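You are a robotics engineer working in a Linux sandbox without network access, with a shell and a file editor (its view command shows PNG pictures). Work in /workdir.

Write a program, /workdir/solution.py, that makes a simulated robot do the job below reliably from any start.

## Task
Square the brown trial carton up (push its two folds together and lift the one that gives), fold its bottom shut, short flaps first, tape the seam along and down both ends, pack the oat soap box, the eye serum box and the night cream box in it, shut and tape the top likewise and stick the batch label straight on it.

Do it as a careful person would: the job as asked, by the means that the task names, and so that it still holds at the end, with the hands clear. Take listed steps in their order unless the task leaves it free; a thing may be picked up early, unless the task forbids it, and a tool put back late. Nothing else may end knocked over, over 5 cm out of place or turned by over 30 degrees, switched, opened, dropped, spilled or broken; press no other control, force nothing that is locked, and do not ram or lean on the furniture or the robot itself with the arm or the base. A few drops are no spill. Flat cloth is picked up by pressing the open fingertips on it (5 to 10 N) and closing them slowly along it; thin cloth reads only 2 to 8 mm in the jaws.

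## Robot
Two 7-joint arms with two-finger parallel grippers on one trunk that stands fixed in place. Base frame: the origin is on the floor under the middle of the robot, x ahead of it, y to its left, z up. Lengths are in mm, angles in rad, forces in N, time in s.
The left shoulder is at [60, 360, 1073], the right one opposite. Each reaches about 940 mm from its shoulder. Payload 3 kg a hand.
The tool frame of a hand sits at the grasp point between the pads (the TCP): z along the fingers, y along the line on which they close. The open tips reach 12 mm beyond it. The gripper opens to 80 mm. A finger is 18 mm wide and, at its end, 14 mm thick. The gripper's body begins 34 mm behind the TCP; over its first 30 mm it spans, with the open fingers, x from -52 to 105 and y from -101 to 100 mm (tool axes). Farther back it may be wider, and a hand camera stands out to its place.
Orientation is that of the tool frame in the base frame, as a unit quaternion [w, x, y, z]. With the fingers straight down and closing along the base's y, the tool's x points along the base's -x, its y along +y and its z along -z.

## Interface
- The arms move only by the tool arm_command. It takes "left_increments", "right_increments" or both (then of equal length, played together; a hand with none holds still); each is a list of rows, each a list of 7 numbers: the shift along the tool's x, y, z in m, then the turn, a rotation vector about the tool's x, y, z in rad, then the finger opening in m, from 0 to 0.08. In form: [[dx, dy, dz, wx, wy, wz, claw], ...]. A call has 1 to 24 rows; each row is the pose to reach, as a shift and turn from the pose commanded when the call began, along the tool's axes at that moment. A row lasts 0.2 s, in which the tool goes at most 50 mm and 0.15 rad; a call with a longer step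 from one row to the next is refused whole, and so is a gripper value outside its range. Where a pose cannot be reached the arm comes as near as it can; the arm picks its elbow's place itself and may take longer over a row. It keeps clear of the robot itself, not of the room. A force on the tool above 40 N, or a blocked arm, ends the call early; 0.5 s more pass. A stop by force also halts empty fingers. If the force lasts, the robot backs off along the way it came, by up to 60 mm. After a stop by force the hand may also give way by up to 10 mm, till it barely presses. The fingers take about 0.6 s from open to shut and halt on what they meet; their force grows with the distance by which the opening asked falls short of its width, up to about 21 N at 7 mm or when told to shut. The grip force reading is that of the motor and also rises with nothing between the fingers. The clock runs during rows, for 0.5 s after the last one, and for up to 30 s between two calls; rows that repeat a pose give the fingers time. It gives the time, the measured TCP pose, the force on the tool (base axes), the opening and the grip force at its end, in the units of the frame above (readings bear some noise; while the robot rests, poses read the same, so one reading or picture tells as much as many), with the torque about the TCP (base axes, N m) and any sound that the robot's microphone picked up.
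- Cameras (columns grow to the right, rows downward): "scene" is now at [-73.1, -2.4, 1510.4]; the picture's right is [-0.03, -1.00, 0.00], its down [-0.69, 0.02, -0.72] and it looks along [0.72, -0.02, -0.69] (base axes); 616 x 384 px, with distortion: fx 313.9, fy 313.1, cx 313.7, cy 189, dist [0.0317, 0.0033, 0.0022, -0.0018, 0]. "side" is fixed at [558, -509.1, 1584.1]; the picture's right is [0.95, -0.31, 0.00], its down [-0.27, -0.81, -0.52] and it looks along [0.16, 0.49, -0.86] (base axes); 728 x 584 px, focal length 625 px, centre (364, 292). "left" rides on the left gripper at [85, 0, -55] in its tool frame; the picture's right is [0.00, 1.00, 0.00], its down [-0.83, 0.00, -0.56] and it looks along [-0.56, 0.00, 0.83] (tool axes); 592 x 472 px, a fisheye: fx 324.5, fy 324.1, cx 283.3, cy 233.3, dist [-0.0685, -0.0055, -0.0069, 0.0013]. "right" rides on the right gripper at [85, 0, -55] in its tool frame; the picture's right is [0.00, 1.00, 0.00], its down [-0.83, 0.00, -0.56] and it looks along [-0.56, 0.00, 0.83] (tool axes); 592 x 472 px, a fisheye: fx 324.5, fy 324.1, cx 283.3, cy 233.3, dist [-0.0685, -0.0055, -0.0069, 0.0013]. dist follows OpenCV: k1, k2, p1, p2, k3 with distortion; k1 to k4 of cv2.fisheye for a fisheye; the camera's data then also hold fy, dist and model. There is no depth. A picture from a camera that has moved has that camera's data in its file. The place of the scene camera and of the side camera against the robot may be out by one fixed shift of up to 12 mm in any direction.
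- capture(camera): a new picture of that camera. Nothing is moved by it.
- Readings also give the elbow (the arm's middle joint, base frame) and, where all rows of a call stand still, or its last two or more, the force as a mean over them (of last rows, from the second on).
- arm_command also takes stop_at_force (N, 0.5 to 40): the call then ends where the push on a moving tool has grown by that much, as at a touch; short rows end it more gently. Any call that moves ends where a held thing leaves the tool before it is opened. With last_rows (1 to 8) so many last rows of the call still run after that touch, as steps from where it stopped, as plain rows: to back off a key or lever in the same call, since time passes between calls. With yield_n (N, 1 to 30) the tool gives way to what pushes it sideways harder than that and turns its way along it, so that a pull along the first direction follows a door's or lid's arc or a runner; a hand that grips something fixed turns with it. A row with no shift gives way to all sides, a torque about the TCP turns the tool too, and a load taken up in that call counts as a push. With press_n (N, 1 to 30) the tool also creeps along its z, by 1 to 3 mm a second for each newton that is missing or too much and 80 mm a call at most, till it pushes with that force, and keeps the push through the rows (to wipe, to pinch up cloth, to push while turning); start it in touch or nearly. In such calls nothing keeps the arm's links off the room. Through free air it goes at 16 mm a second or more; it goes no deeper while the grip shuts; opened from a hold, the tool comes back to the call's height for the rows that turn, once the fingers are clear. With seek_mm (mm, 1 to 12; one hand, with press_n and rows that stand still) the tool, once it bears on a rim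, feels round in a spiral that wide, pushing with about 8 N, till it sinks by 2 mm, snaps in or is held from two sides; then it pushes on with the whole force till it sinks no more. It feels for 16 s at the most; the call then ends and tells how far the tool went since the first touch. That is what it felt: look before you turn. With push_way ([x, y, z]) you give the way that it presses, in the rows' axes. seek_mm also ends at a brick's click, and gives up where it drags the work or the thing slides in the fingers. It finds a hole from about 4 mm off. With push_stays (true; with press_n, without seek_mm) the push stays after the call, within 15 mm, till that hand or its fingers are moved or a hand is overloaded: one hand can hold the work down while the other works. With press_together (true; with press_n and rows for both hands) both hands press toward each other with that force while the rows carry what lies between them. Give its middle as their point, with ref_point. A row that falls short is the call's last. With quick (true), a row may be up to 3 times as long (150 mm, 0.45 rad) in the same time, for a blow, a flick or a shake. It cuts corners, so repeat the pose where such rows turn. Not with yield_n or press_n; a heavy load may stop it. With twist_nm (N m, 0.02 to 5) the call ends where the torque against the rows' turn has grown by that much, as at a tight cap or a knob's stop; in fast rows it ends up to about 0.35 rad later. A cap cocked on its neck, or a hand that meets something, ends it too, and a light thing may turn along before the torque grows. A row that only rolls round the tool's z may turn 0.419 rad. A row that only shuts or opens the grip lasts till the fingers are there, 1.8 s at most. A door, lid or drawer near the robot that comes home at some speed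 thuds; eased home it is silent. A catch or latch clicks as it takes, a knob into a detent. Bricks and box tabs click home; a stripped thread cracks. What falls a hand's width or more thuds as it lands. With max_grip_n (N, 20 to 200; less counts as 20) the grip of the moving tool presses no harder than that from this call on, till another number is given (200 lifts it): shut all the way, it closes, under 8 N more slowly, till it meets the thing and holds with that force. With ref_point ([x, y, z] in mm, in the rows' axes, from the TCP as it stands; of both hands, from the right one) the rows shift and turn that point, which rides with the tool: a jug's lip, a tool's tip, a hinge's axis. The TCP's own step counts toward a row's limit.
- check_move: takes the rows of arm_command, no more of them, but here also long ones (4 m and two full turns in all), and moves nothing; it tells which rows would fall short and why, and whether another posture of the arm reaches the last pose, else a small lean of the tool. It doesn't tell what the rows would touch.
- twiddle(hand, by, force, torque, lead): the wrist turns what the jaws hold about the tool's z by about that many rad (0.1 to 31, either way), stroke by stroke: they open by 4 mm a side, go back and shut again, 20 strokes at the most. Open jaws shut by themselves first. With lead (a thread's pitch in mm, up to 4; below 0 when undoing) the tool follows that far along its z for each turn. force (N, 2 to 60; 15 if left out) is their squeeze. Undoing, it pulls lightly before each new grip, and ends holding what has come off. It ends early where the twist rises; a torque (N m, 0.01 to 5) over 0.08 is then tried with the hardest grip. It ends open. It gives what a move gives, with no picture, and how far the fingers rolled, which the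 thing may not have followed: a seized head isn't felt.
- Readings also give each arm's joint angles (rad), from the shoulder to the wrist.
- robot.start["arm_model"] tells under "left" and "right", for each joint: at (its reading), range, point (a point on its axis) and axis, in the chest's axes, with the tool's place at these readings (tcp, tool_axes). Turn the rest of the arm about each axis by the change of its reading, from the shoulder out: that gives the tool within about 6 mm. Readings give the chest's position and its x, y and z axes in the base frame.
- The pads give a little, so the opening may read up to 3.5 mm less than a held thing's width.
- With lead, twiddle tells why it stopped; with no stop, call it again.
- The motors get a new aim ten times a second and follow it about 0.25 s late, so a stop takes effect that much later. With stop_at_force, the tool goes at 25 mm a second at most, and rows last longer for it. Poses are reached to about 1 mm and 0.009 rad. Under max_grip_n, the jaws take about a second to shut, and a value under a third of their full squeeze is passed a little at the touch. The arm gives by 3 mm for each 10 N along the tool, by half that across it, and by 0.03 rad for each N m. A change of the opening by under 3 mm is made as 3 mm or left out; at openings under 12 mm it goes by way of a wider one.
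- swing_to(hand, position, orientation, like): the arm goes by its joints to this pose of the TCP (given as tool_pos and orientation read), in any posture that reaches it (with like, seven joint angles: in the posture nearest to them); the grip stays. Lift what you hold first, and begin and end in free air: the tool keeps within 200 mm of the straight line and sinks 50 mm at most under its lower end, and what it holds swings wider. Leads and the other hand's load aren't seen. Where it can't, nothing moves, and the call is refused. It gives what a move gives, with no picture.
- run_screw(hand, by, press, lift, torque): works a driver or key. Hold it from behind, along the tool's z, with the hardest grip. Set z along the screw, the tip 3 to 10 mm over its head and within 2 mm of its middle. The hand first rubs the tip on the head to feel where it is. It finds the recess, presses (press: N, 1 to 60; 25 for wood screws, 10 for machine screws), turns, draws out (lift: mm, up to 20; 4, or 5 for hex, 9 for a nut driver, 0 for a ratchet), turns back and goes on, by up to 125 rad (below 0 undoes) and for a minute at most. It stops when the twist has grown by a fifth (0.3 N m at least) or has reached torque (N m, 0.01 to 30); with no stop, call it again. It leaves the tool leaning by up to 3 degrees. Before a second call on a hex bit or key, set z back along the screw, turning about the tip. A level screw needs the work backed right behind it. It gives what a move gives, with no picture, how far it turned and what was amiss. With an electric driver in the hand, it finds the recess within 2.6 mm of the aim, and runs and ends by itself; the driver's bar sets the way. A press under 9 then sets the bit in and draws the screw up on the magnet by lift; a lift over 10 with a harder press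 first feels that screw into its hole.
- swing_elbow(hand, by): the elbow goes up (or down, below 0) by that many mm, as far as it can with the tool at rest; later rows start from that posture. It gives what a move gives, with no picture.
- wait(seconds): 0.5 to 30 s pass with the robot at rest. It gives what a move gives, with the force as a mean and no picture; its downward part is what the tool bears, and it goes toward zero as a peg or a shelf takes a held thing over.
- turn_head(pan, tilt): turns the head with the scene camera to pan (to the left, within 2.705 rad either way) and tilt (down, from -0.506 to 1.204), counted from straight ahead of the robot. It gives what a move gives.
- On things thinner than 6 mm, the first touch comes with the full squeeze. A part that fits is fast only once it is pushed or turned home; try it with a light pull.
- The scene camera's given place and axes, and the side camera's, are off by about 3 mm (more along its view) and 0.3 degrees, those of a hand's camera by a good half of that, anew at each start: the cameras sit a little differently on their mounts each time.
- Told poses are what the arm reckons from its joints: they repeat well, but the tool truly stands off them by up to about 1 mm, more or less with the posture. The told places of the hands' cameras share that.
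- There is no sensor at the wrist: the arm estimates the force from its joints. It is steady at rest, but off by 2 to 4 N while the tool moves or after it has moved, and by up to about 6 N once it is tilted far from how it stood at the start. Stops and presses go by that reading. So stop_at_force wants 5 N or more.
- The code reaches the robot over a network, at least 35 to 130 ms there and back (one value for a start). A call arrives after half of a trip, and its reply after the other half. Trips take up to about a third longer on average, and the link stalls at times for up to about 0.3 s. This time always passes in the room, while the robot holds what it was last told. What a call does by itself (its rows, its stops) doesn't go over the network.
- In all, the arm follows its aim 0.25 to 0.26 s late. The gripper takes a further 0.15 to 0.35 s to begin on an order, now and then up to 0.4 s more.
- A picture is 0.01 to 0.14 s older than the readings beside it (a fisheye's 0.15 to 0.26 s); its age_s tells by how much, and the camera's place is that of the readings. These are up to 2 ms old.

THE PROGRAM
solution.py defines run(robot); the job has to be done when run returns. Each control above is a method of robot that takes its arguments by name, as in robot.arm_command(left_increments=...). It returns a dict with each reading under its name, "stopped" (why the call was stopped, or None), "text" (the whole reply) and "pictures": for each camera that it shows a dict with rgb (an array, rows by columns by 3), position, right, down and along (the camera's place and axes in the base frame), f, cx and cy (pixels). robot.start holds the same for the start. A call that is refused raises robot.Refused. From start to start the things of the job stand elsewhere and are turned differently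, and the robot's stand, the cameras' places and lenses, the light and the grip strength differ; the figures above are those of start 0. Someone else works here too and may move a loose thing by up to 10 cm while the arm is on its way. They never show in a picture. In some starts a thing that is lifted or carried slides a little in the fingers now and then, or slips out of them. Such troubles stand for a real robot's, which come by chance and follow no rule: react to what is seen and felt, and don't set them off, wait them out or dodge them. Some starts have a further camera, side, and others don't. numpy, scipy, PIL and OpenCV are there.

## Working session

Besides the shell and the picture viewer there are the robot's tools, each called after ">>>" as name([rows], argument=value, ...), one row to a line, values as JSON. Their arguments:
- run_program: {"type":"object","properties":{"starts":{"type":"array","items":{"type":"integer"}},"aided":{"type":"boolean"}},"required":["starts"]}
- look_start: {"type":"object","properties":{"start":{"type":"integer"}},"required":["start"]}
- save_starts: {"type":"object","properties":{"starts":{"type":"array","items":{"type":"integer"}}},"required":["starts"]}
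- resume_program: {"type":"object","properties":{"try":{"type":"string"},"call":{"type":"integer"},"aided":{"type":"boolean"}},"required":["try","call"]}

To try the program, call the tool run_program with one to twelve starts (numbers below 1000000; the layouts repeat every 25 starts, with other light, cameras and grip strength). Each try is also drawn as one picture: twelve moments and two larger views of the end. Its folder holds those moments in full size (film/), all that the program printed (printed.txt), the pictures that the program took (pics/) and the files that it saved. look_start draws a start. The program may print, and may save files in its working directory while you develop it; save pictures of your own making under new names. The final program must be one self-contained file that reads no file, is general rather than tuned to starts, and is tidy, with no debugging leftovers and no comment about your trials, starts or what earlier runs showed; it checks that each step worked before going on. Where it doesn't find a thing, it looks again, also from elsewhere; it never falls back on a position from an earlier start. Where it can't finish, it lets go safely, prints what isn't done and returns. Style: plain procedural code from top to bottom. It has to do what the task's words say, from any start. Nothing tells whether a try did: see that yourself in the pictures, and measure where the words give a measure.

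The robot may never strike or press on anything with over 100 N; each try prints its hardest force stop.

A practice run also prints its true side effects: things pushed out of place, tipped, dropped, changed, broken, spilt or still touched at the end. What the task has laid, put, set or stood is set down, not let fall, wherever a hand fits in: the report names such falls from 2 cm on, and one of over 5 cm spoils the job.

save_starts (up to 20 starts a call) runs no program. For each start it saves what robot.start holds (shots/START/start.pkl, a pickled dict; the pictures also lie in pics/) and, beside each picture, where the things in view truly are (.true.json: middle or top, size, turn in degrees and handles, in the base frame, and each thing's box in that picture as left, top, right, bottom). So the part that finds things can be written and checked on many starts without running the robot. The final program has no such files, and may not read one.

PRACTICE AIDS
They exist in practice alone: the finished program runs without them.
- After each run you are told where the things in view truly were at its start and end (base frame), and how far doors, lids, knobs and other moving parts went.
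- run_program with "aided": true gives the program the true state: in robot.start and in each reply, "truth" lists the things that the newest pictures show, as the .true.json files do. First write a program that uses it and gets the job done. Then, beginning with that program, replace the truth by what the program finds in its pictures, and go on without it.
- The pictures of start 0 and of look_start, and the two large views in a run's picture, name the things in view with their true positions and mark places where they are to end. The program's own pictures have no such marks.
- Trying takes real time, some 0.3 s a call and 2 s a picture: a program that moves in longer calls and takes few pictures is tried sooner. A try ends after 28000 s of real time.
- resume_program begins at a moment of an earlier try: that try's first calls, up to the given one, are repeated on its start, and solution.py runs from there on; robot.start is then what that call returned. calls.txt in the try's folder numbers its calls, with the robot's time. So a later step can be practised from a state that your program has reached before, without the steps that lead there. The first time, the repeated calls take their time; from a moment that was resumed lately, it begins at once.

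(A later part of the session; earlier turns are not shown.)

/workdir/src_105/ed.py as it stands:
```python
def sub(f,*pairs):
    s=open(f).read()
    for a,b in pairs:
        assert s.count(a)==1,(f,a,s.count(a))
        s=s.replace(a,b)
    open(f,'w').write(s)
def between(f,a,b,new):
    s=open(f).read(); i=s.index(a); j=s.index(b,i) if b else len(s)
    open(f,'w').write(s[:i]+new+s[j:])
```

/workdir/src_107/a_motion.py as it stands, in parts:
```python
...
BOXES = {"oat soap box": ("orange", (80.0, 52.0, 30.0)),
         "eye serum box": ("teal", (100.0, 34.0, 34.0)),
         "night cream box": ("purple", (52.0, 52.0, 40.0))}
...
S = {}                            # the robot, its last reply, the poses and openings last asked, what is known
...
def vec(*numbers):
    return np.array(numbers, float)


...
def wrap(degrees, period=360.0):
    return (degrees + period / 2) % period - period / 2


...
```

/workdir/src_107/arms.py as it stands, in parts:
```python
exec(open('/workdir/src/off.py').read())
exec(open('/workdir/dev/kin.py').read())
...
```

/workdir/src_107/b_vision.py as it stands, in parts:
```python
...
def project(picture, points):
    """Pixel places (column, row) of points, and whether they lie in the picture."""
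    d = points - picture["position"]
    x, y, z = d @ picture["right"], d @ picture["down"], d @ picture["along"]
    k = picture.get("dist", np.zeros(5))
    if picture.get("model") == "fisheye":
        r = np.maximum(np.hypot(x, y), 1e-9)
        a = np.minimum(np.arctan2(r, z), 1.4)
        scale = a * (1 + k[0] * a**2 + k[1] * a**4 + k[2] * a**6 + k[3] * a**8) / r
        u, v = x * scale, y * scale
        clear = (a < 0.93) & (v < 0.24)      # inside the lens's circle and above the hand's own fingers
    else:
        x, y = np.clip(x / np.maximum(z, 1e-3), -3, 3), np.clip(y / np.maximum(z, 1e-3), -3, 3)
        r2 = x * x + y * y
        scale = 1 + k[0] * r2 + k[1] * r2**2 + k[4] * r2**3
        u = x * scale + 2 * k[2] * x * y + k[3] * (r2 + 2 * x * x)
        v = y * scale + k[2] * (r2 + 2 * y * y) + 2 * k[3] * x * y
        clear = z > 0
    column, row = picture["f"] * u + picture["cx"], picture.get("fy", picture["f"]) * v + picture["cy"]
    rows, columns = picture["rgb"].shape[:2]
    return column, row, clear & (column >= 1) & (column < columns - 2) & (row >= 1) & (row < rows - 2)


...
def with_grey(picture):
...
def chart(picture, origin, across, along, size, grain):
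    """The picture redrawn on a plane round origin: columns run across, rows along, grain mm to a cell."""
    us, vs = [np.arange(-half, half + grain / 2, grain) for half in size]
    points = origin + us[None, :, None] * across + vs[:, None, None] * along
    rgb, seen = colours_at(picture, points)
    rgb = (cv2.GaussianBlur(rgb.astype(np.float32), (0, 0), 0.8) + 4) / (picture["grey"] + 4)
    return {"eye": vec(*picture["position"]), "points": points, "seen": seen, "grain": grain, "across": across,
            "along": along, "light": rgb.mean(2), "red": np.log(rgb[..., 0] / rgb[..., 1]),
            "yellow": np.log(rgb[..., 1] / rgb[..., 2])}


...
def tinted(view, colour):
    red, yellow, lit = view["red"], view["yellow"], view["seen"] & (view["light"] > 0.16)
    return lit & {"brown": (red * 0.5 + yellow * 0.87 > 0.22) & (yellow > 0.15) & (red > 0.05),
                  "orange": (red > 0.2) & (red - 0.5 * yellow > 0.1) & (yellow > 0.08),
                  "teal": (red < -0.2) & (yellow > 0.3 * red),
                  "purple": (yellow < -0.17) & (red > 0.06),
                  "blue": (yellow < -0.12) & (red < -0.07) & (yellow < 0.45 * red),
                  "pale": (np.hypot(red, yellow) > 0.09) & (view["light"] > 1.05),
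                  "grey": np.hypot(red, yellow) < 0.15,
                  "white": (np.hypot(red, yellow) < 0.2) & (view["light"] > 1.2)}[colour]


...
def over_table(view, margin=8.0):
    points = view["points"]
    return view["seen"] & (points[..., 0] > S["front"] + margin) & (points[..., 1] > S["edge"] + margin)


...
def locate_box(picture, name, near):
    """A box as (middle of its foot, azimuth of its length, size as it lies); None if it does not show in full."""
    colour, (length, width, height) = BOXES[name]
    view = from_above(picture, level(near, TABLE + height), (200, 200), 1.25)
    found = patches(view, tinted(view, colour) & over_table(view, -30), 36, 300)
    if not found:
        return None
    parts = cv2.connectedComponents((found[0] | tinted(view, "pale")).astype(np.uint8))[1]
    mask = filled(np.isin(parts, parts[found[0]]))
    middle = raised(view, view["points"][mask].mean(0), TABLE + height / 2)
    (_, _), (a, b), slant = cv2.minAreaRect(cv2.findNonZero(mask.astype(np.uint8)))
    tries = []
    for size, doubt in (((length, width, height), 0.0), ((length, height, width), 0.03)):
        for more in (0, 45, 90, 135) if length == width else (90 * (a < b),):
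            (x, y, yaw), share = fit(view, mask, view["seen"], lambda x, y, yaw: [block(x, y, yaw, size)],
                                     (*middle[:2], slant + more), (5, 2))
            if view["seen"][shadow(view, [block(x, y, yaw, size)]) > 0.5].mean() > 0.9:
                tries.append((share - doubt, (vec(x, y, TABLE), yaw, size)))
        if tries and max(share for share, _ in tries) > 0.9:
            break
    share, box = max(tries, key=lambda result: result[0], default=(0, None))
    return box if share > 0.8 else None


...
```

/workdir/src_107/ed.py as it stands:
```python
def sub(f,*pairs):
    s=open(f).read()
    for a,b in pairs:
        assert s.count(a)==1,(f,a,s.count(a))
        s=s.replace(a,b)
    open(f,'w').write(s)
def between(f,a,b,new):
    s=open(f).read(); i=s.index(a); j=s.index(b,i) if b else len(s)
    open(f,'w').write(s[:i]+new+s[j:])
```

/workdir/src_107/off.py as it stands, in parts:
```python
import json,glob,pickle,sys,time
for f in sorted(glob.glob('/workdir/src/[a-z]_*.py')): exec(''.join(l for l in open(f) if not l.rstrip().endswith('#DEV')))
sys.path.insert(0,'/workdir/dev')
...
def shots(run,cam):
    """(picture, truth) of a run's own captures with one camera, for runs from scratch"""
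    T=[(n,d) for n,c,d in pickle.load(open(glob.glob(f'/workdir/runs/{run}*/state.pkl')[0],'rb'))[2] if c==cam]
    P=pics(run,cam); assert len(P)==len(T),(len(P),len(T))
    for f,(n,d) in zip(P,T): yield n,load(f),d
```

```bash
cd /workdir/src && nproc && PYTHONPATH=. python3 - <<'E'
from ed import *
sub('b_vision.py',('''    """The picture redrawn on a plane round origin: columns run across, rows along, grain mm to a cell."""
''','''    """The picture redrawn on a plane round origin: columns run across, rows along, grain mm to a cell.

    Its colours are given against the table's grey; "burnt" counts the channels of a cell that are overexposed.
    """
'''),('''    rgb = (cv2.GaussianBlur(rgb.astype(np.float32), (0, 0), 0.8) + 4) / (picture["grey"] + 4)
''','''    rgb = cv2.GaussianBlur(rgb.astype(np.float32), (0, 0), 0.8)
    burnt, rgb = (rgb > 244).sum(2), (rgb + 4) / (picture["grey"] + 4)
'''),('''            "yellow": np.log(rgb[..., 1] / rgb[..., 2])}''','''            "yellow": np.log(rgb[..., 1] / rgb[..., 2]), "burnt": burnt}'''),
('''    red, yellow, lit = view["red"], view["yellow"], view["seen"] & (view["light"] > 0.16)
    return lit & {"brown": (red * 0.5 + yellow * 0.87 > 0.22) & (yellow > 0.15) & (red > 0.05),
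                  "orange": (red > 0.2) & (red - 0.5 * yellow > 0.1) & (yellow > 0.08),
''','''    red, yellow, light, burnt = view["red"], view["yellow"], view["light"], view["burnt"]
    lit = view["seen"] & (light > 0.16)
    return lit & {"brown": (red * 0.5 + yellow * 0.87 > 0.22) & (yellow > 0.15) & (red > 0.05),
                  "orange": (red > 0.2) & (red - 0.5 * yellow > 0.1) & (yellow > 0.08) | (yellow > 0.46) & (burnt > 0),
'''),('''(np.hypot(red, yellow) > 0.09) & (view["light"] > 1.05),''','''(np.hypot(red, yellow) > 0.09) & ((light > 1.05) | (burnt > 0)),'''),
('''(np.hypot(red, yellow) < 0.2) & (view["light"] > 1.2)}''','''(np.hypot(red, yellow) < 0.2) & ((light > 1.2) | (burnt == 3))}'''),
('''(found[0] | tinted(view, "pale")).astype''','''(found[0] | tinted(view, "pale") & over_table(view, 0)).astype'''))
E
cat > /tmp/t5.py <<'E'
import sys
src=open('/workdir/src/off.py').read()
if len(sys.argv)>1: src=src.replace("/workdir/src/",sys.argv[1]+"/")
exec(src)
import os,re
from multiprocessing import Pool
cv2.setNumThreads(1)
def exposed(p,grey):
    if not grey: return p
    q=dict(p); q['rgb']=np.clip(p['rgb']*(grey/p['grey'].mean()),0,255).astype(np.uint8); return with_grey(q)
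GS=(0,100,190,215,230)
def one(run):
    log=open(f'/workdir/runs/{run}/log.txt').read(); out=[]
    S['front'],S['edge']=map(float,re.search(r'   table (\S+) (\S+)',log).groups())
    n_sq=int(re.search(r'square the carton @(\d+)',log).group(1)); n_pack=int(re.search(r'pack the oat soap box @(\d+)',log).group(1))
    for n,p,d in shots(run,'right'):
        if n_sq<n<n_pack or p['position'][2]>1120: continue
        r=np.cross(p['right'],p['along']); z=0.83*p['along']-0.56*p['down']; x=-0.56*p['along']-0.83*p['down']
        tcp=p['position']-85*x+55*z; aim=tcp+z*(tcp[2]-750)/-z[2]
        for name in BOXES:
            t=d.get(name)
            if t and t['centre'][2]<752 and t['centre'][1]<-20+0 and np.linalg.norm(vec(*t['centre'])[:2]-aim[:2])<45 and not t.get('tilt'):
                for g in GS:
                    b=locate_box(exposed(p,g),name,vec(*t['centre']))
                    out.append((name,g,run,n,b and (np.linalg.norm(b[0][:2]-t['centre'][:2]),abs(wrap(b[1]-t['yaw'],90)),b[2]==BOXES[name][1])))
    return out
runs=[os.path.basename(d) for d in sorted(glob.glob('/workdir/runs/10[56]_start4*')) if '105_start40[01]' not in d and d[-12:]!='105_start401']
R=sum(Pool(os.cpu_count()).map(one,runs),[])
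pickle.dump(R,open('/tmp/t5.pkl','wb'))
for name in BOXES:
    for g in GS:
        a=[r[4] for r in R if r[0]==name and r[1]==g]; f=np.array([x for x in a if x],float).reshape(-1,3)
        print(name,g,len(a),'missed',len(a)-len(f),'err',np.percentile(f[:,0],(50,90,100)),'yaw',np.percentile(f[:,1],(90,100)),'wrong side',int((f[:,2]==0).sum()))
E
export OMP_NUM_THREADS=1 OPENBLAS_NUM_THREADS=1; time timeout 560 python3 /tmp/t5.py
```

```text
2
oat soap box 0 87 missed 10 err [1.8 3.5 5.9] yaw [1.4 2. ] wrong side 0
oat soap box 100 87 missed 10 err [2.1 3.6 5.8] yaw [1.1 1.9] wrong side 0
oat soap box 190 87 missed 11 err [2.  3.4 6. ] yaw [1.5 2.2] wrong side 0
oat soap box 215 87 missed 20 err [ 2.3  4.3 13.1] yaw [1.6 5.7] wrong side 0
oat soap box 230 87 missed 30 err [2.4 4.2 5.8] yaw [2.4 5.6] wrong side 0
eye serum box 0 86 missed 0 err [2.3 4.  5.1] yaw [0.8 2.3] wrong side 0
eye serum box 100 86 missed 1 err [2.3 4.  5.1] yaw [0.8 2.2] wrong side 0
eye serum box 190 86 missed 1 err [2.2 4.  5.1] yaw [0.8 2.3] wrong side 0
eye serum box 215 86 missed 9 err [2.1 4.  4.8] yaw [0.8 3.8] wrong side 0
eye serum box 230 86 missed 27 err [2.4 4.  4.6] yaw [1.2 3. ] wrong side 0
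night cream box 0 83 missed 0 err [2.1 3.8 5.5] yaw [1.2 2.4] wrong side 1
night cream box 100 83 missed 0 err [2.1 3.8 5.5] yaw [1.2 2.1] wrong side 2
night cream box 190 83 missed 0 err [2.  3.7 5.5] yaw [1.1 1.9] wrong side 1
night cream box 215 83 missed 24 err [2.2 4.1 5.5] yaw [1.1 1.9] wrong side 1
night cream box 230 83 missed 29 err [2.1 4.2 5.5] yaw [1.4 2.9] wrong side 1
real	1m19.325s
user	2m26.996s
sys	0m4.341s
```

```bash
cd /workdir; md5sum solution.py; diff -r src_107 src | head -60; cat /tmp/t5.py; cat src/b_vision.py
```

```text
3079fbcf2402740026dc3749005ea478  solution.py
diff -r src_107/b_vision.py src/b_vision.py
54c54,57
<     """The picture redrawn on a plane round origin: columns run across, rows along, grain mm to a cell."""
---
>     """The picture redrawn on a plane round origin: columns run across, rows along, grain mm to a cell.
> 
>     Its colours are given against the table's grey; "burnt" counts the channels of a cell that are overexposed.
>     """
58c61,62
<     rgb = (cv2.GaussianBlur(rgb.astype(np.float32), (0, 0), 0.8) + 4) / (picture["grey"] + 4)
---
>     rgb = cv2.GaussianBlur(rgb.astype(np.float32), (0, 0), 0.8)
>     burnt, rgb = (rgb > 244).sum(2), (rgb + 4) / (picture["grey"] + 4)
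61c65
<             "yellow": np.log(rgb[..., 1] / rgb[..., 2])}
---
>             "yellow": np.log(rgb[..., 1] / rgb[..., 2]), "burnt": burnt}
71c75,76
<     red, yellow, lit = view["red"], view["yellow"], view["seen"] & (view["light"] > 0.16)
---
>     red, yellow, light, burnt = view["red"], view["yellow"], view["light"], view["burnt"]
>     lit = view["seen"] & (light > 0.16)
73c78
<                   "orange": (red > 0.2) & (red - 0.5 * yellow > 0.1) & (yellow > 0.08),
---
>                   "orange": (red > 0.2) & (red - 0.5 * yellow > 0.1) & (yellow > 0.08) | (yellow > 0.46) & (burnt > 0),
77c82
<                   "pale": (np.hypot(red, yellow) > 0.09) & (view["light"] > 1.05),
---
>                   "pale": (np.hypot(red, yellow) > 0.09) & ((light > 1.05) | (burnt > 0)),
79c84
<                   "white": (np.hypot(red, yellow) < 0.2) & (view["light"] > 1.2)}[colour]
---
>                   "white": (np.hypot(red, yellow) < 0.2) & ((light > 1.2) | (burnt == 3))}[colour]
183c188
<     parts = cv2.connectedComponents((found[0] | tinted(view, "pale")).astype(np.uint8))[1]
---
>     parts = cv2.connectedComponents((found[0] | tinted(view, "pale") & over_table(view, 0)).astype(np.uint8))[1]
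import sys
src=open('/workdir/src/off.py').read()
if len(sys.argv)>1: src=src.replace("/workdir/src/",sys.argv[1]+"/")
exec(src)
import os,re
from multiprocessing import Pool
cv2.setNumThreads(1)
def exposed(p,grey):
    if not grey: return p
    q=dict(p); q['rgb']=np.clip(p['rgb']*(grey/p['grey'].mean()),0,255).astype(np.uint8); return with_grey(q)
GS=(0,100,190,215,230)
def one(run):
    log=open(f'/workdir/runs/{run}/log.txt').read(); out=[]
    S['front'],S['edge']=map(float,re.search(r'   table (\S+) (\S+)',log).groups())
    n_sq=int(re.search(r'square the carton @(\d+)',log).group(1)); n_pack=int(re.search(r'pack the oat soap box @(\d+)',log).group(1))
    for n,p,d in shots(run,'right'):
        if n_sq<n<n_pack or p['position'][2]>1120: continue
        r=np.cross(p['right'],p['along']); z=0.83*p['along']-0.56*p['down']; x=-0.56*p['along']-0.83*p['down']
        tcp=p['position']-85*x+55*z; aim=tcp+z*(tcp[2]-750)/-z[2]
        for name in BOXES:
            t=d.get(name)
            if t and t['centre'][2]<752 and t['centre'][1]<-20+0 and np.linalg.norm(vec(*t['centre'])[:2]-aim[:2])<45 and not t.get('tilt'):
                for g in GS:
                    b=locate_box(exposed(p,g),name,vec(*t['centre']))
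                    out.append((name,g,run,n,b and (np.linalg.norm(b[0][:2]-t['centre'][:2]),abs(wrap(b[1]-t['yaw'],90)),b[2]==BOXES[name][1])))
    return out
runs=[os.path.basename(d) for d in sorted(glob.glob('/workdir/runs/10[56]_start4*')) if '105_start40[01]' not in d and d[-12:]!='105_start401']
R=sum(Pool(os.cpu_count()).map(one,runs),[])
pickle.dump(R,open('/tmp/t5.pkl','wb'))
for name in BOXES:
    for g in GS:
        a=[r[4] for r in R if r[0]==name and r[1]==g]; f=np.array([x for x in a if x],float).reshape(-1,3)
        print(name,g,len(a),'missed',len(a)-len(f),'err',np.percentile(f[:,0],(50,90,100)),'yaw',np.percentile(f[:,1],(90,100)),'wrong side',int((f[:,2]==0).sum()))


# ---------------------------------------------------------------- seeing

def project(picture, points):
    """Pixel places (column, row) of points, and whether they lie in the picture."""
    d = points - picture["position"]
    x, y, z = d @ picture["right"], d @ picture["down"], d @ picture["along"]
    k = picture.get("dist", np.zeros(5))
    if picture.get("model") == "fisheye":
        r = np.maximum(np.hypot(x, y), 1e-9)
        a = np.minimum(np.arctan2(r, z), 1.4)
        scale = a * (1 + k[0] * a**2 + k[1] * a**4 + k[2] * a**6 + k[3] * a**8) / r
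        u, v = x * scale, y * scale
        clear = (a < 0.93) & (v < 0.24)      # inside the lens's circle and above the hand's own fingers
    else:
        x, y = np.clip(x / np.maximum(z, 1e-3), -3, 3), np.clip(y / np.maximum(z, 1e-3), -3, 3)
        r2 = x * x + y * y
        scale = 1 + k[0] * r2 + k[1] * r2**2 + k[4] * r2**3
        u = x * scale + 2 * k[2] * x * y + k[3] * (r2 + 2 * x * x)
        v = y * scale + k[2] * (r2 + 2 * y * y) + 2 * k[3] * x * y
        clear = z > 0
    column, row = picture["f"] * u + picture["cx"], picture.get("fy", picture["f"]) * v + picture["cy"]
    rows, columns = picture["rgb"].shape[:2]
    return column, row, clear & (column >= 1) & (column < columns - 2) & (row >= 1) & (row < rows - 2)


def colours_at(picture, points):
    column, row, seen = project(picture, points)
    return cv2.remap(picture["rgb"], column.astype(np.float32), row.astype(np.float32), cv2.INTER_LINEAR), seen


def snapshot(camera):
    """A new picture, with the colour that the grey table has in it."""
    if camera != "scene":
        pause(0.5)
    picture = dict(S["robot"].capture(camera=camera)["pictures"][camera])
    if camera == "right":
        picture["position"] = picture["position"] - S["aim"]["right"][1] @ S["camera error"]
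    return with_grey(picture)


def with_grey(picture):
    xs, ys = np.meshgrid(np.arange(610, 900, 4.0), np.arange(-550, 850, 4.0))
    rgb, seen = colours_at(picture, np.dstack([xs, ys, np.full_like(xs, TABLE)]))
    rgb = rgb[seen & (rgb.min(2) > 70)].astype(float)
    tint = 1 - rgb.min(1) / rgb.max(1)
    dull = rgb[tint <= np.percentile(tint, 10) + 0.08] if len(rgb) > 200 else np.full((1, 3), 150.0)
    picture["grey"] = np.median(dull, axis=0)
    return picture


def chart(picture, origin, across, along, size, grain):
    """The picture redrawn on a plane round origin: columns run across, rows along, grain mm to a cell.

    Its colours are given against the table's grey; "burnt" counts the channels of a cell that are overexposed.
    """
    us, vs = [np.arange(-half, half + grain / 2, grain) for half in size]
    points = origin + us[None, :, None] * across + vs[:, None, None] * along
    rgb, seen = colours_at(picture, points)
    rgb = cv2.GaussianBlur(rgb.astype(np.float32), (0, 0), 0.8)
    burnt, rgb = (rgb > 244).sum(2), (rgb + 4) / (picture["grey"] + 4)
    return {"eye": vec(*picture["position"]), "points": points, "seen": seen, "grain": grain, "across": across,
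            "along": along, "light": rgb.mean(2), "red": np.log(rgb[..., 0] / rgb[..., 1]),
            "yellow": np.log(rgb[..., 1] / rgb[..., 2]), "burnt": burnt}


def from_above(picture, middle, size, grain, z=TABLE):
    """A chart of the level plane z, round the place where middle shows against that plane."""
    eye = vec(*picture["position"])
    return chart(picture, eye + (middle - eye) * (z - eye[2]) / (middle[2] - eye[2]), X, Y, size, grain)


def tinted(view, colour):
    red, yellow, light, burnt = view["red"], view["yellow"], view["light"], view["burnt"]
    lit = view["seen"] & (light > 0.16)
    return lit & {"brown": (red * 0.5 + yellow * 0.87 > 0.22) & (yellow > 0.15) & (red > 0.05),
                  "orange": (red > 0.2) & (red - 0.5 * yellow > 0.1) & (yellow > 0.08) | (yellow > 0.46) & (burnt > 0),
                  "teal": (red < -0.2) & (yellow > 0.3 * red),
                  "purple": (yellow < -0.17) & (red > 0.06),
                  "blue": (yellow < -0.12) & (red < -0.07) & (yellow < 0.45 * red),
                  "pale": (np.hypot(red, yellow) > 0.09) & ((light > 1.05) | (burnt > 0)),
                  "grey": np.hypot(red, yellow) < 0.15,
                  "white": (np.hypot(red, yellow) < 0.2) & ((light > 1.2) | (burnt == 3))}[colour]


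def patches(view, mask, join=0.0, least=100.0):
    """The parts of a mask, largest first; those less than join apart count as one."""
    mask = cv2.morphologyEx(mask.astype(np.uint8), cv2.MORPH_OPEN, np.ones((2, 2), np.uint8))
    size = 2 * int(join / view["grain"] / 2) + 1
    count, labels = cv2.connectedComponents(
        cv2.dilate(mask, cv2.getStructuringElement(cv2.MORPH_ELLIPSE, (size, size))))
    areas = np.bincount(labels[mask > 0], minlength=count) * view["grain"] ** 2
    return [(labels == k) & (mask > 0) for k in np.argsort(-areas) if k and areas[k] >= least]


def filled(mask):
    """The convex outline of a mask, filled."""
    hull = cv2.convexHull(cv2.findNonZero(mask.astype(np.uint8)))
    return cv2.fillConvexPoly(np.zeros(mask.shape, np.uint8), hull, 1) > 0


def raised(view, point, z):
    """Where the line of sight through a point of a chart passes the height z."""
    return view["eye"] + (point - view["eye"]) * (z - view["eye"][2]) / (point[2] - view["eye"][2])


def shadow(view, parts):
    """The cells of a chart that convex parts, each given by its corners, would hide."""
    eye, corner = view["eye"], view["points"][0, 0]
    normal = np.cross(view["across"], view["along"])
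    image = np.zeros(view["seen"].shape, np.uint8)
    for part in parts:
        d = part - eye
        d = eye - corner + d * ((corner - eye) @ normal / (d @ normal))[:, None]
        cells = np.clip(np.column_stack([d @ view["across"], d @ view["along"]]) / view["grain"], -9000, 9000)
        cv2.fillConvexPoly(image, cv2.convexHull(np.round(cells * 16).astype(np.int32)), 255, cv2.LINE_AA, 4)
    return cv2.erode(image, np.ones((3, 3), np.uint8)) / np.float32(510) + image / np.float32(510)


def fit(view, mask, trusted, shape, guess, blurs=(12, 5, 2)):
    """The numbers for which shape(*numbers) best covers a mask, and the share of the two that then agrees."""
    numbers, target = vec(*guess), mask.astype(np.float32)
    for blur in blurs:
        def misfit(values):
            return cv2.GaussianBlur((shadow(view, shape(*values)) - target) * trusted, (0, 0),
                                    blur / view["grain"])[::2, ::2].ravel()
        for _ in range(8):
            now = misfit(numbers)
            slopes = np.column_stack([(misfit(numbers + d) - now) / 0.7 for d in 0.7 * np.eye(len(numbers))])
            change = -np.linalg.solve(slopes.T @ slopes + 1e-3 * np.eye(len(numbers)), slopes.T @ now)
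            numbers += change / max(1.0, np.abs(change).max() / (2 * blur))
            if np.abs(change).max() < 0.04 * blur:
                break
    drawn = shadow(view, shape(*numbers)) > 0.5
    return numbers, (drawn & mask & trusted).sum() / max(1, ((drawn | mask) & trusted).sum())


def block(x, y, yaw, size, bottom=TABLE):
    """The corners of an upright block."""
    return np.array([vec(x, y, bottom + c * size[2]) + heading(yaw) * a * size[0] + heading(yaw + 90) * b * size[1]
                     for a in (-0.5, 0.5) for b in (-0.5, 0.5) for c in (0, 1)])


def over_table(view, margin=8.0):
    points = view["points"]
    return view["seen"] & (points[..., 0] > S["front"] + margin) & (points[..., 1] > S["edge"] + margin)


def look_down(hand, p, height, way=180.0):
    """A picture of the hand's camera from above p, or from as near to there as the arm reaches."""
    travel(hand, drawn_in(hand, (level(p, height), facing(way))), height)
    return snapshot(hand)


def overview(picture):
    return chart(picture, vec(760, 150, TABLE), X, Y, (300, 800), 3.0)


def table_edges(picture):
    """The x of the table's front edge and the y of its right edge."""
    view = overview(picture)
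    bare = tinted(view, "grey") & (view["light"] > 0.6)
    xs, ys = view["points"][0, :, 0], view["points"][:, 0, 1]
    rise = np.cumsum(bare[(ys > -330) & (ys < 620)].mean(0)[::-1] - 0.22)[::-1]
    front = xs[np.argmax(rise)]
    rise = np.cumsum(bare[ys < 0][:, (xs > front + 20) & (xs < front + 300)].mean(1)[::-1] - 0.4)[::-1]
    return front, ys[np.argmax(rise)]


def spot_box(picture, name):
    """Roughly where a box lies, from a picture of the whole table; None if it does not show."""
    colour, size = BOXES[name]
    view = overview(picture)
    mask = tinted(view, colour) & over_table(view, -10) & (view["points"][..., 0] < 990)
    found = [raised(view, view["points"][part].mean(0), TABLE + 0.8 * size[2]) for part in patches(view, mask, 30, 400)]
    found = [p for p in found if p[1] < S["edge"] + 750]
    return found[0] if found else None


def locate_box(picture, name, near):
    """A box as (middle of its foot, azimuth of its length, size as it lies); None if it does not show in full."""
    colour, (length, width, height) = BOXES[name]
    view = from_above(picture, level(near, TABLE + height), (200, 200), 1.25)
    found = patches(view, tinted(view, colour) & over_table(view, -30), 36, 300)
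    if not found:
        return None
    parts = cv2.connectedComponents((found[0] | tinted(view, "pale") & over_table(view, 0)).astype(np.uint8))[1]
    mask = filled(np.isin(parts, parts[found[0]]))
    middle = raised(view, view["points"][mask].mean(0), TABLE + height / 2)
    (_, _), (a, b), slant = cv2.minAreaRect(cv2.findNonZero(mask.astype(np.uint8)))
    tries = []
    for size, doubt in (((length, width, height), 0.0), ((length, height, width), 0.03)):
        for more in (0, 45, 90, 135) if length == width else (90 * (a < b),):
            (x, y, yaw), share = fit(view, mask, view["seen"], lambda x, y, yaw: [block(x, y, yaw, size)],
                                     (*middle[:2], slant + more), (5, 2))
            if view["seen"][shadow(view, [block(x, y, yaw, size)]) > 0.5].mean() > 0.9:
                tries.append((share - doubt, (vec(x, y, TABLE), yaw, size)))
        if tries and max(share for share, _ in tries) > 0.9:
            break
    share, box = max(tries, key=lambda result: result[0], default=(0, None))
    return box if share > 0.8 else None


def carton_mask(view, near, within):
    """The brown patch that is the carton, with its holes and slits closed."""
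    around = np.linalg.norm(view["points"][..., :2] - near[:2], axis=2) < within
    brown = (tinted(view, "brown") & over_table(view) & around).astype(np.uint8)
    size = 2 * int(4 / view["grain"]) + 1
    brown = cv2.morphologyEx(brown, cv2.MORPH_CLOSE, np.ones((size, size), np.uint8))
    found = patches(view, brown, 0, 8000)
    if not found:
        return None
    outline = cv2.findContours(found[0].astype(np.uint8), cv2.RETR_EXTERNAL, cv2.CHAIN_APPROX_SIMPLE)[0]
    return cv2.drawContours(np.zeros(brown.shape, np.uint8), outline, -1, 1, -1) > 0


def locate_flat(picture):
    """The middle of the flat carton and the azimuth from its right fold to its left; None if it does not show."""
    view = overview(picture)
    mask = carton_mask(view, vec(720, S["edge"] + 550), 520)
    if mask is None:
        return None
    middle = view["points"][mask].mean(0)
    slant = wrap(cv2.minAreaRect(cv2.findNonZero(mask.astype(np.uint8)))[2], 90) + 90
    view = chart(picture, middle, X, Y, (230, 260), 2.0)
    mask = carton_mask(view, middle, 260)
    if mask is None:
        return None
    size = (FLAT, WALL + 2 * FLAP - 1, 8)
    (x, y, yaw), share = fit(view, mask, over_table(view), lambda x, y, yaw: [block(x, y, yaw, size)],
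                             (*middle[:2], slant))
    return (vec(x, y, TABLE), yaw) if share > 0.9 else None


def look_from(hand, eye, way=0.0, tilt=-21.0):
    """A picture taken with the hand's camera at eye; by default it looks straight down."""
    r = facing(way, tilt)
    pose = drawn_in(hand, (eye - r @ vec(85, 0, -55), r))
    travel(hand, pose, max(pose[0][2] - 60, CLEAR))
    return snapshot(hand)


def fit_carton(picture, corners, guess):
    """Fits the outline of corners(x, y, ...) to that of the carton against the bare table, as fit() does.

    A small brown patch that stands out from the outline, such as a box lying against it, is left out.
    """
    view = chart(picture, vec(720, guess[1], TABLE), X, Y, (180, 380), 1.6)
    trusted = over_table(view, 14) & (view["points"][..., 0] < 872) & (view["points"][..., 1] > S["edge"] + 115)
    found = patches(view, tinted(view, "brown") & trusted, 8, 8000)
    if not found:
        return guess, 0.0
    mask = filled(found[0])
    middle = raised(view, view["points"][mask].mean(0), corners(*guess)[:, 2].max() - 20)
    start = guess[:2] if np.linalg.norm(middle[:2] - guess[:2]) < 45 else middle[:2]

    def parts(*values):
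        return [corners(*values)]

    numbers, share = fit(view, mask, trusted, parts, (*start, *guess[2:]), (24, 10, 4, 2))
    near = cv2.dilate(shadow(view, parts(*numbers)), np.ones((7, 7))) > 0.5
    if 600 < (found[0] & ~near).sum() * view["grain"] ** 2 < 6500 and 0.82 < share < 0.96:
        print("    trimmed", numbers, round(share, 3))  #DEV
        numbers, share = fit(view, filled(found[0] & near), trusted, parts, numbers, (4, 2))
    print("    fit", numbers, round(share, 3))  #DEV
    return numbers, share


def lying_tube(x, y, yaw, angle):
    """The corners of the open carton on its side, its end walls at an angle to the table."""
    lean = (WIDTH * cos(angle) / 2) * heading(yaw)
    bottom = block(x, y, yaw, (LENGTH + CARD - 1, WALL + 2 * FLAP - 4, 0))
    return np.vstack([bottom + lean, bottom - lean + UP * (WIDTH * sin(angle) + CARD)])


def lying_carton(x, y, yaw):
    """The corners of the carton on its side, with its bottom shut and its open top toward the robot."""
    return block(*(vec(x, y, 0) + (FLAP - CARD) / 2 * heading(yaw + 90))[:2], yaw,
                 (LENGTH + CARD, WALL + FLAP + 1, WIDTH + CARD))


def standing_carton(x, y, yaw, hinge, long, short):
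    """The corners of the carton on one end, with the long and short flaps at its other end bent in by these angles."""
    return np.vstack([block(x, y, yaw, (LENGTH + CARD, WIDTH + CARD, hinge - TABLE)),
                      block(x, y, yaw, (LENGTH - 1, WIDTH + CARD - 2 * FLAP * sin(long), 0), hinge + FLAP * cos(long)),
                      block(x, y, yaw, (LENGTH + CARD - 2 * FLAP * sin(short), WIDTH - 5, 0),
                            hinge - 4 + FLAP * cos(short))])


def tape_shows(picture, middle, across, along, reach):
    """Whether a band on both sides of a line is redder than the card beside it, up to reach from the middle."""
    view = chart(picture, middle, across, along, (56, reach), 2.0)
    beside = np.median(np.hstack([view["red"][:, :9], view["red"][:, -9:]]), axis=1)
    bands = np.minimum(view["red"][:, 21:24].mean(1), view["red"][:, 33:36].mean(1))
    print(f"    tape seen {view['seen'].mean():.2f} min {(bands - beside).min():.2f} med {np.median(bands - beside):.2f}")  #DEV
    return np.mean(bands - beside > 0.05) > 0.92


def gun_handle(x, y, yaw, bottom):
    """The corners of the tape gun's handle; (x, y) is where the hand takes it."""
    return block(*(vec(x, y, 0) - 37 * heading(yaw))[:2], yaw, (127, 21, 30), bottom)


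def handle_and_hub(x, y, yaw):
    hub = vec(x, y, TABLE + 55) + 88 * heading(yaw) + 25.5 * heading(yaw + 90)
    return [gun_handle(x, y, yaw, TABLE + 16), np.array([hub + 36 * heading(way) for way in range(0, 360, 20)])]


def locate_gun(picture):
    """Where the tape gun's handle is to be taken, its azimuth toward the roll and whether it is overturned; or None.

    The blue hub shows to the left of the blue handle's line; of an overturned gun, a part of it shows to the right.
    """
    view = chart(picture, vec(750, S["edge"] + 900, TABLE + 50), X, Y, (260, 380), 1.25)
    parts = [filled(part) for part in patches(view, tinted(view, "blue"), 4, 400)[:5]]
    for hub, handle in itertools.permutations(parts, 2):
        p, q = view["points"][hub].mean(0), view["points"][handle].mean(0)
        _, (a, b), slant = cv2.minAreaRect(cv2.findNonZero(handle.astype(np.uint8)))
        aside = wrap(azimuth(p - q) - slant - 90 * (a < b), 180)
        slender = max(a, b) > max(1.6 * min(a, b), 90 / view["grain"])
        if slender and 100 < np.linalg.norm(p - q) < 175 and abs(aside) < 32:
            yaw, overturned = azimuth(p - q) - aside, aside < -8
            guess = *(q + 40 * heading(yaw))[:2], yaw
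            if overturned:
                bare = view["seen"] & ((view["points"] - q) @ heading(yaw) < 30)
                (x, y, yaw), share = fit(view, handle, bare, lambda *at: [gun_handle(*at, TABLE + 6)], guess, (5, 2))
            else:
                (x, y, yaw), share = fit(view, hub | handle, view["seen"], handle_and_hub, guess, (5, 2))
            print("    gun", vec(x, y, yaw), round(share, 2), overturned, true("blue tape gun"))  #DEV
            if share > (0.75 if overturned else 0.6):
                return vec(x, y, TABLE), yaw, overturned
    return None


def label_in(view, way):
    """The middle of the label in a level chart and the azimuth of its blue end, which is roughly way; or None."""
    for part in patches(view, tinted(view, "white"), 0, 2000)[:4]:
        outline = cv2.findContours(part.astype(np.uint8), cv2.RETR_EXTERNAL, cv2.CHAIN_APPROX_SIMPLE)[0]
        solid = cv2.drawContours(np.zeros(part.shape, np.uint8), outline, -1, 1, -1)
        mask = cv2.morphologyEx(solid, cv2.MORPH_OPEN, cv2.getStructuringElement(cv2.MORPH_ELLIPSE, (13, 13))) > 0
        if mask.any():
            _, (a, b), slant = cv2.minAreaRect(cv2.findNonZero(mask.astype(np.uint8)))
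            *middle, z = view["points"][filled(mask)].mean(0)
            (x, y, yaw), share = fit(view, filled(mask), view["seen"], lambda *at: [block(*at, (100, 76, 0), z)],
                                     (*middle, way + wrap(slant + 90 * (a < b) - way, 180)), (4, 2))
            print("    white", vec(x, y, yaw), round(share, 2), true("batch label"))  #DEV
            if share > 0.85:
                return vec(x, y, z) + 7 * heading(yaw), yaw
    return None


def locate_label(picture):
    """The middle of the label on its feeder and the azimuth from its free end inward; None if it does not show."""
    return label_in(chart(picture, vec(700, S["edge"] + 870, FEEDER_TOP), X, Y, (220, 220), 1.0), 0.0)
```

```bash
cd /workdir; cat src/c_boxes.py; cat src/off.py
```

```text
# ---------------------------------------------------------------- the three boxes

def survey():
    """Finds the table's edges and, roughly, the boxes."""
    rest(*HANDS)
    S["last"] = S["robot"].turn_head(pan=0.0, tilt=0.8)
    picture = snapshot("scene")
    S["front"], S["edge"] = table_edges(picture)
    need(480 < S["front"] < 680 and S["edge"] < -250, "the table's edges were not found")
    print("   table", S["front"], S["edge"])  #DEV
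    for name, (_, size) in BOXES.items():
        near = spot_box(picture, name)
        if near is not None:
            S["boxes"][name] = level(near, TABLE), 0.0, size


def note_box(picture, name, near):
    box = locate_box(picture, name, near)
    if box is not None:
        S["boxes"][name] = box
    print("    box", name, box and (box[0][:2], round(box[1]), box[2][1]), "true", true(name))  #DEV
    return box


def find_box(name):
    """Looks for a box where it was last, then where the head sees it, then all over the table's right part."""
    sweep = [vec(x, S["edge"] + y, TABLE) for y in (120, 300, 480) for x in (660, 820)]
    height = CLEAR
    for near in [S["boxes"].get(name, [None])[0], "head", *sweep]:
        if isinstance(near, str):
            rest("right")
            near, height = spot_box(snapshot("scene"), name), 1010
        if near is not None and note_box(look_down("right", near, height), name, near):
            return S["boxes"][name]
    raise RuntimeError(f"the {name} was not found")


def other_boxes(name):
    carton = [(*S["carton"], (LENGTH, WIDTH + 100, 178))] if "carton" in S else []
    return [box for other, box in S["boxes"].items() if other != name] + carton


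def opening_for(box):
    return min(80.0, box[2][1] + 24)


def clearance(name, pose):
    """The room that the open right hand has at a pose, to the table and to the other boxes."""
    points = hand_points(pose, opening_for(S["boxes"][name]))
    return min(room(points, other_boxes(name)), 2 * (points[:, 2].min() - TABLE))


def grasps(name):
    """Ways to take a box across its width, the handiest first, as (pose, the same pose with the pads upright)."""
    p, yaw, size = S["boxes"][name]
    found = []
    for way, tilt, aside, off in itertools.product(yaw + np.arange(0, 360, 90 if size[0] == size[1] else 180),
                                                   range(-40, 31, 10), range(-18, 19, 6), (0, -0.25, 0.25)):
        at = p + UP * (size[2] - 9 + 0.1 * abs(tilt)) + heading(way) * off * size[0]
        pose = at, turned(heading(way), aside) @ facing(way, tilt)
        if can_take("right", pose) and can_take("right", drawn_back(pose, 110)):
            spare = clearance(name, pose)
            cost = abs(tilt) / 4 + abs(aside) + 24 * abs(off) + abs(roll_of("right", pose)[0]) / 30
            found += [(cost + 3 * max(0, 12 - spare), pose, (at, facing(way, tilt)))] * int(spare > 2)
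    return [(pose, upright) for _, pose, upright in sorted(found, key=lambda entry: entry[0])]


def holds_box(name):
    return abs(gap("right") - S["boxes"][name][2][1] + 1.5) < 4.5


def take_box(name, choose):
    """Picks a box up with the grasp that choose() names. Returns what choose() planned, or None if it failed."""
    box = S["boxes"][name]
    for _ in range(3):
        plan = choose(name)
        if plan is None:
            return None
        travel("right", drawn_back(plan[0], 110), CLEAR, claw=opening_for(box))
        before, box = box, note_box(snapshot("right"), name, box[0])
        if box is None:
            return None
        if np.linalg.norm(box[0] - before[0]) < 15 and abs(wrap(box[1] - before[1], 90)) < 10:
            break
    plan = choose(name)
    if plan is None:
        return None
    travel("right", drawn_back(plan[0], 60), 0, step=20)
    if not feel("right", plan[0][0], 7):
        attempt({"right": [plan[0]]}, claw=box[2][1] - 7)
        if holds_box(name) and not attempt({"right": [(plan[0][0] + 48 * UP, plan[0][1])]}, step=12):
            if holds_box(name):
                print("    grip", S["last"]["right_gripper_force"])  #DEV
                S["held"]["right"] = name, plan[0]
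                return plan
    release_box(name)
    return None


def release_box(name):
    S["held"]["right"] = None
    move("right", claw=opening_for(S["boxes"][name]))
    move("right", drawn_back(S["aim"]["right"], 110)[0], step=25)


def outward(p):
    """The azimuth from the right shoulder to a place. A hand that tilts along it need not spin its wrist."""
    return azimuth(p - shoulder("right"))


def own_places(name):
    """Where a box is to wait, in a row along the table's right edge."""
    return [vec(S["front"] + PARKED[name] + more, S["edge"] + 62, TABLE) for more in (0, 8, -8)]


def spare_places(name):
    """Places beside that row, those with the most room first."""
    places = [vec(S["front"] + x, S["edge"] + y, TABLE) for x in range(80, 221, 35) for y in (160, 200, 240)]
    return sorted(places, key=lambda place: -room(place[None] + 20 * UP, other_boxes(name)))


def parked(name):
    p, yaw, size = S["boxes"][name]
    askew = wrap(yaw - outward(p), 90 if size[0] == size[1] else 180)
    return np.abs(p - own_places(name)[0]).max() < 16 and abs(askew) < 15


def parking(name, places):
    """A grasp for a box, the pose that sets it down at the first of these places that will do, and that place."""
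    p, yaw, size = S["boxes"][name]
    body = lattice(-size[0] / 2, size[0] / 2, -size[1] / 2, size[1] / 2, 0, size[2])
    ways = grasps(name)
    for place in places:
        for pose, (at, upright) in ways if room(body + place, other_boxes(name)) > 10 else []:
            way = azimuth(upright[:, 0])
            for turn in (turned(UP, outward(place) + 180 - way), turned(UP, outward(place) - way)):
                put = place + turn @ (at - p), turn @ upright
                if can_take("right", put) and clearance(name, put) > 8:
                    return pose, put, place
    return None


def pull_box(name):
    """Presses the fingertips on a box and draws it toward the shoulder."""
    p, yaw, size = S["boxes"][name]
    out = heading(outward(p))
    top, r = by_tip(p + 14 * out + UP * (size[2] + 6), facing(outward(p), -40))
    travel("right", drawn_in("right", (top + 50 * UP, r)), CLEAR, claw=0)
    if feel("right", top - 8 * UP):
        low = S["aim"]["right"][0] - 4 * UP
        attempt({"right": [(low, r), (low - 80 * out, r)]}, step=8)
        S["boxes"][name] = p - 80 * out, yaw, size
    shift("right", 90 * UP, step=20)


def too_far(name):
    return np.linalg.norm((S["boxes"][name][0] - shoulder("right"))[:2]) > 760 and not grasps(name)


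def move_box(name, places):
    """Moves a box to one of these places, and notes where it then lies."""
    if too_far(name):
        pull_box(name)
        find_box(name)
    plan = take_box(name, lambda name: parking(name, places))
    if plan:
        _, put, place = plan
        print("    park", name, plan[0][0], "lean", plan[0][1][:, 2] * 57, "->", place)  #DEV
        if not attempt({"right": route("right", (put[0] + 15 * UP, put[1]), put[0][2] + 48)}, step=25):
            attempt({"right": [(put[0] - 2 * UP, put[1])]}, step=5, stop_at_force=6)
            S["boxes"][name] = place, outward(place), S["boxes"][name][2]
        release_box(name)
    if not note_box(snapshot("right"), name, S["boxes"][name][0]):
        find_box(name)


def free_box(name):
    """Moves a box to a spare place, and before it the box next to it where that is in the hand's way."""
    others = sorted(set(S["boxes"]) - {name}, key=lambda other: room(S["boxes"][name][0][None], [S["boxes"][other]]))
    if others and not too_far(name) and not parking(name, spare_places(name)):
        move_box(others[0], spare_places(others[0]))
    move_box(name, spare_places(name))


def park_boxes():
    """Sets the boxes aside, so that the carton has room."""
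    for name in BOXES:
        find_box(name)
    for k in range(14):
        waiting = sorted((name for name in BOXES if not parked(name)), key=lambda name: S["boxes"][name][0][1])
        if not waiting:
            return rest("right")
        name = next((name for name in waiting if parking(name, own_places(name))), None)
        if name:
            move_box(name, own_places(name))
        else:
            free_box(waiting[k % len(waiting)])
    raise RuntimeError("the boxes could not be set aside")
import json,glob,pickle,sys,time
for f in sorted(glob.glob('/workdir/src/[a-z]_*.py')): exec(''.join(l for l in open(f) if not l.rstrip().endswith('#DEV')))
sys.path.insert(0,'/workdir/dev')
from PIL import Image, ImageDraw
from sheet import sheet
from tools_truth import truth
np.set_printoptions(precision=1, suppress=True, linewidth=200)
S['chest']=vec(0,0,1073)
def load(path):
    path=path.replace('.png','')
    p=json.load(open(path+'.json'))
    for k in ('position','right','down','along','dist'):
        if k in p: p[k]=np.array(p[k],float)
    p['rgb']=np.array(Image.open(path+'.png').convert('RGB'))
    return with_grey(p)
def pics(run,cam=''):
    return [x for x in sorted(glob.glob(f'/workdir/runs/{run}*/pics/*{cam}.png'),key=lambda x:int(x.split('/')[-1].split('_')[0])) if '/000_' not in x]
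def drawn(picture,view,masks=(),k=1):
    rgb=colours_at(picture,view['points'])[0].copy(); rgb[~view['seen']]//=2
    rgb=cv2.resize(rgb,None,fx=k,fy=k)
    for m,c in zip(masks,((0,255,0),(255,0,255),(0,255,255))):
        cv2.drawContours(rgb,cv2.findContours((cv2.resize(m.astype(np.float32),None,fx=k,fy=k)>0.5).astype(np.uint8),cv2.RETR_LIST,cv2.CHAIN_APPROX_NONE)[0],-1,c,1)
    return Image.fromarray(rgb)
def tile(ims,cols,out='/tmp/a.png'):
    w,h=max(i.width for i in ims),max(i.height for i in ims)
    im=Image.new('RGB',(w*cols,h*((len(ims)+cols-1)//cols)))
    for i,a in enumerate(ims): im.paste(a,(w*(i%cols),h*(i//cols)))
    im.save(out)
def shots(run,cam):
    """(picture, truth) of a run's own captures with one camera, for runs from scratch"""
    T=[(n,d) for n,c,d in pickle.load(open(glob.glob(f'/workdir/runs/{run}*/state.pkl')[0],'rb'))[2] if c==cam]
    P=pics(run,cam); assert len(P)==len(T),(len(P),len(T))
    for f,(n,d) in zip(P,T): yield n,load(f),d
```

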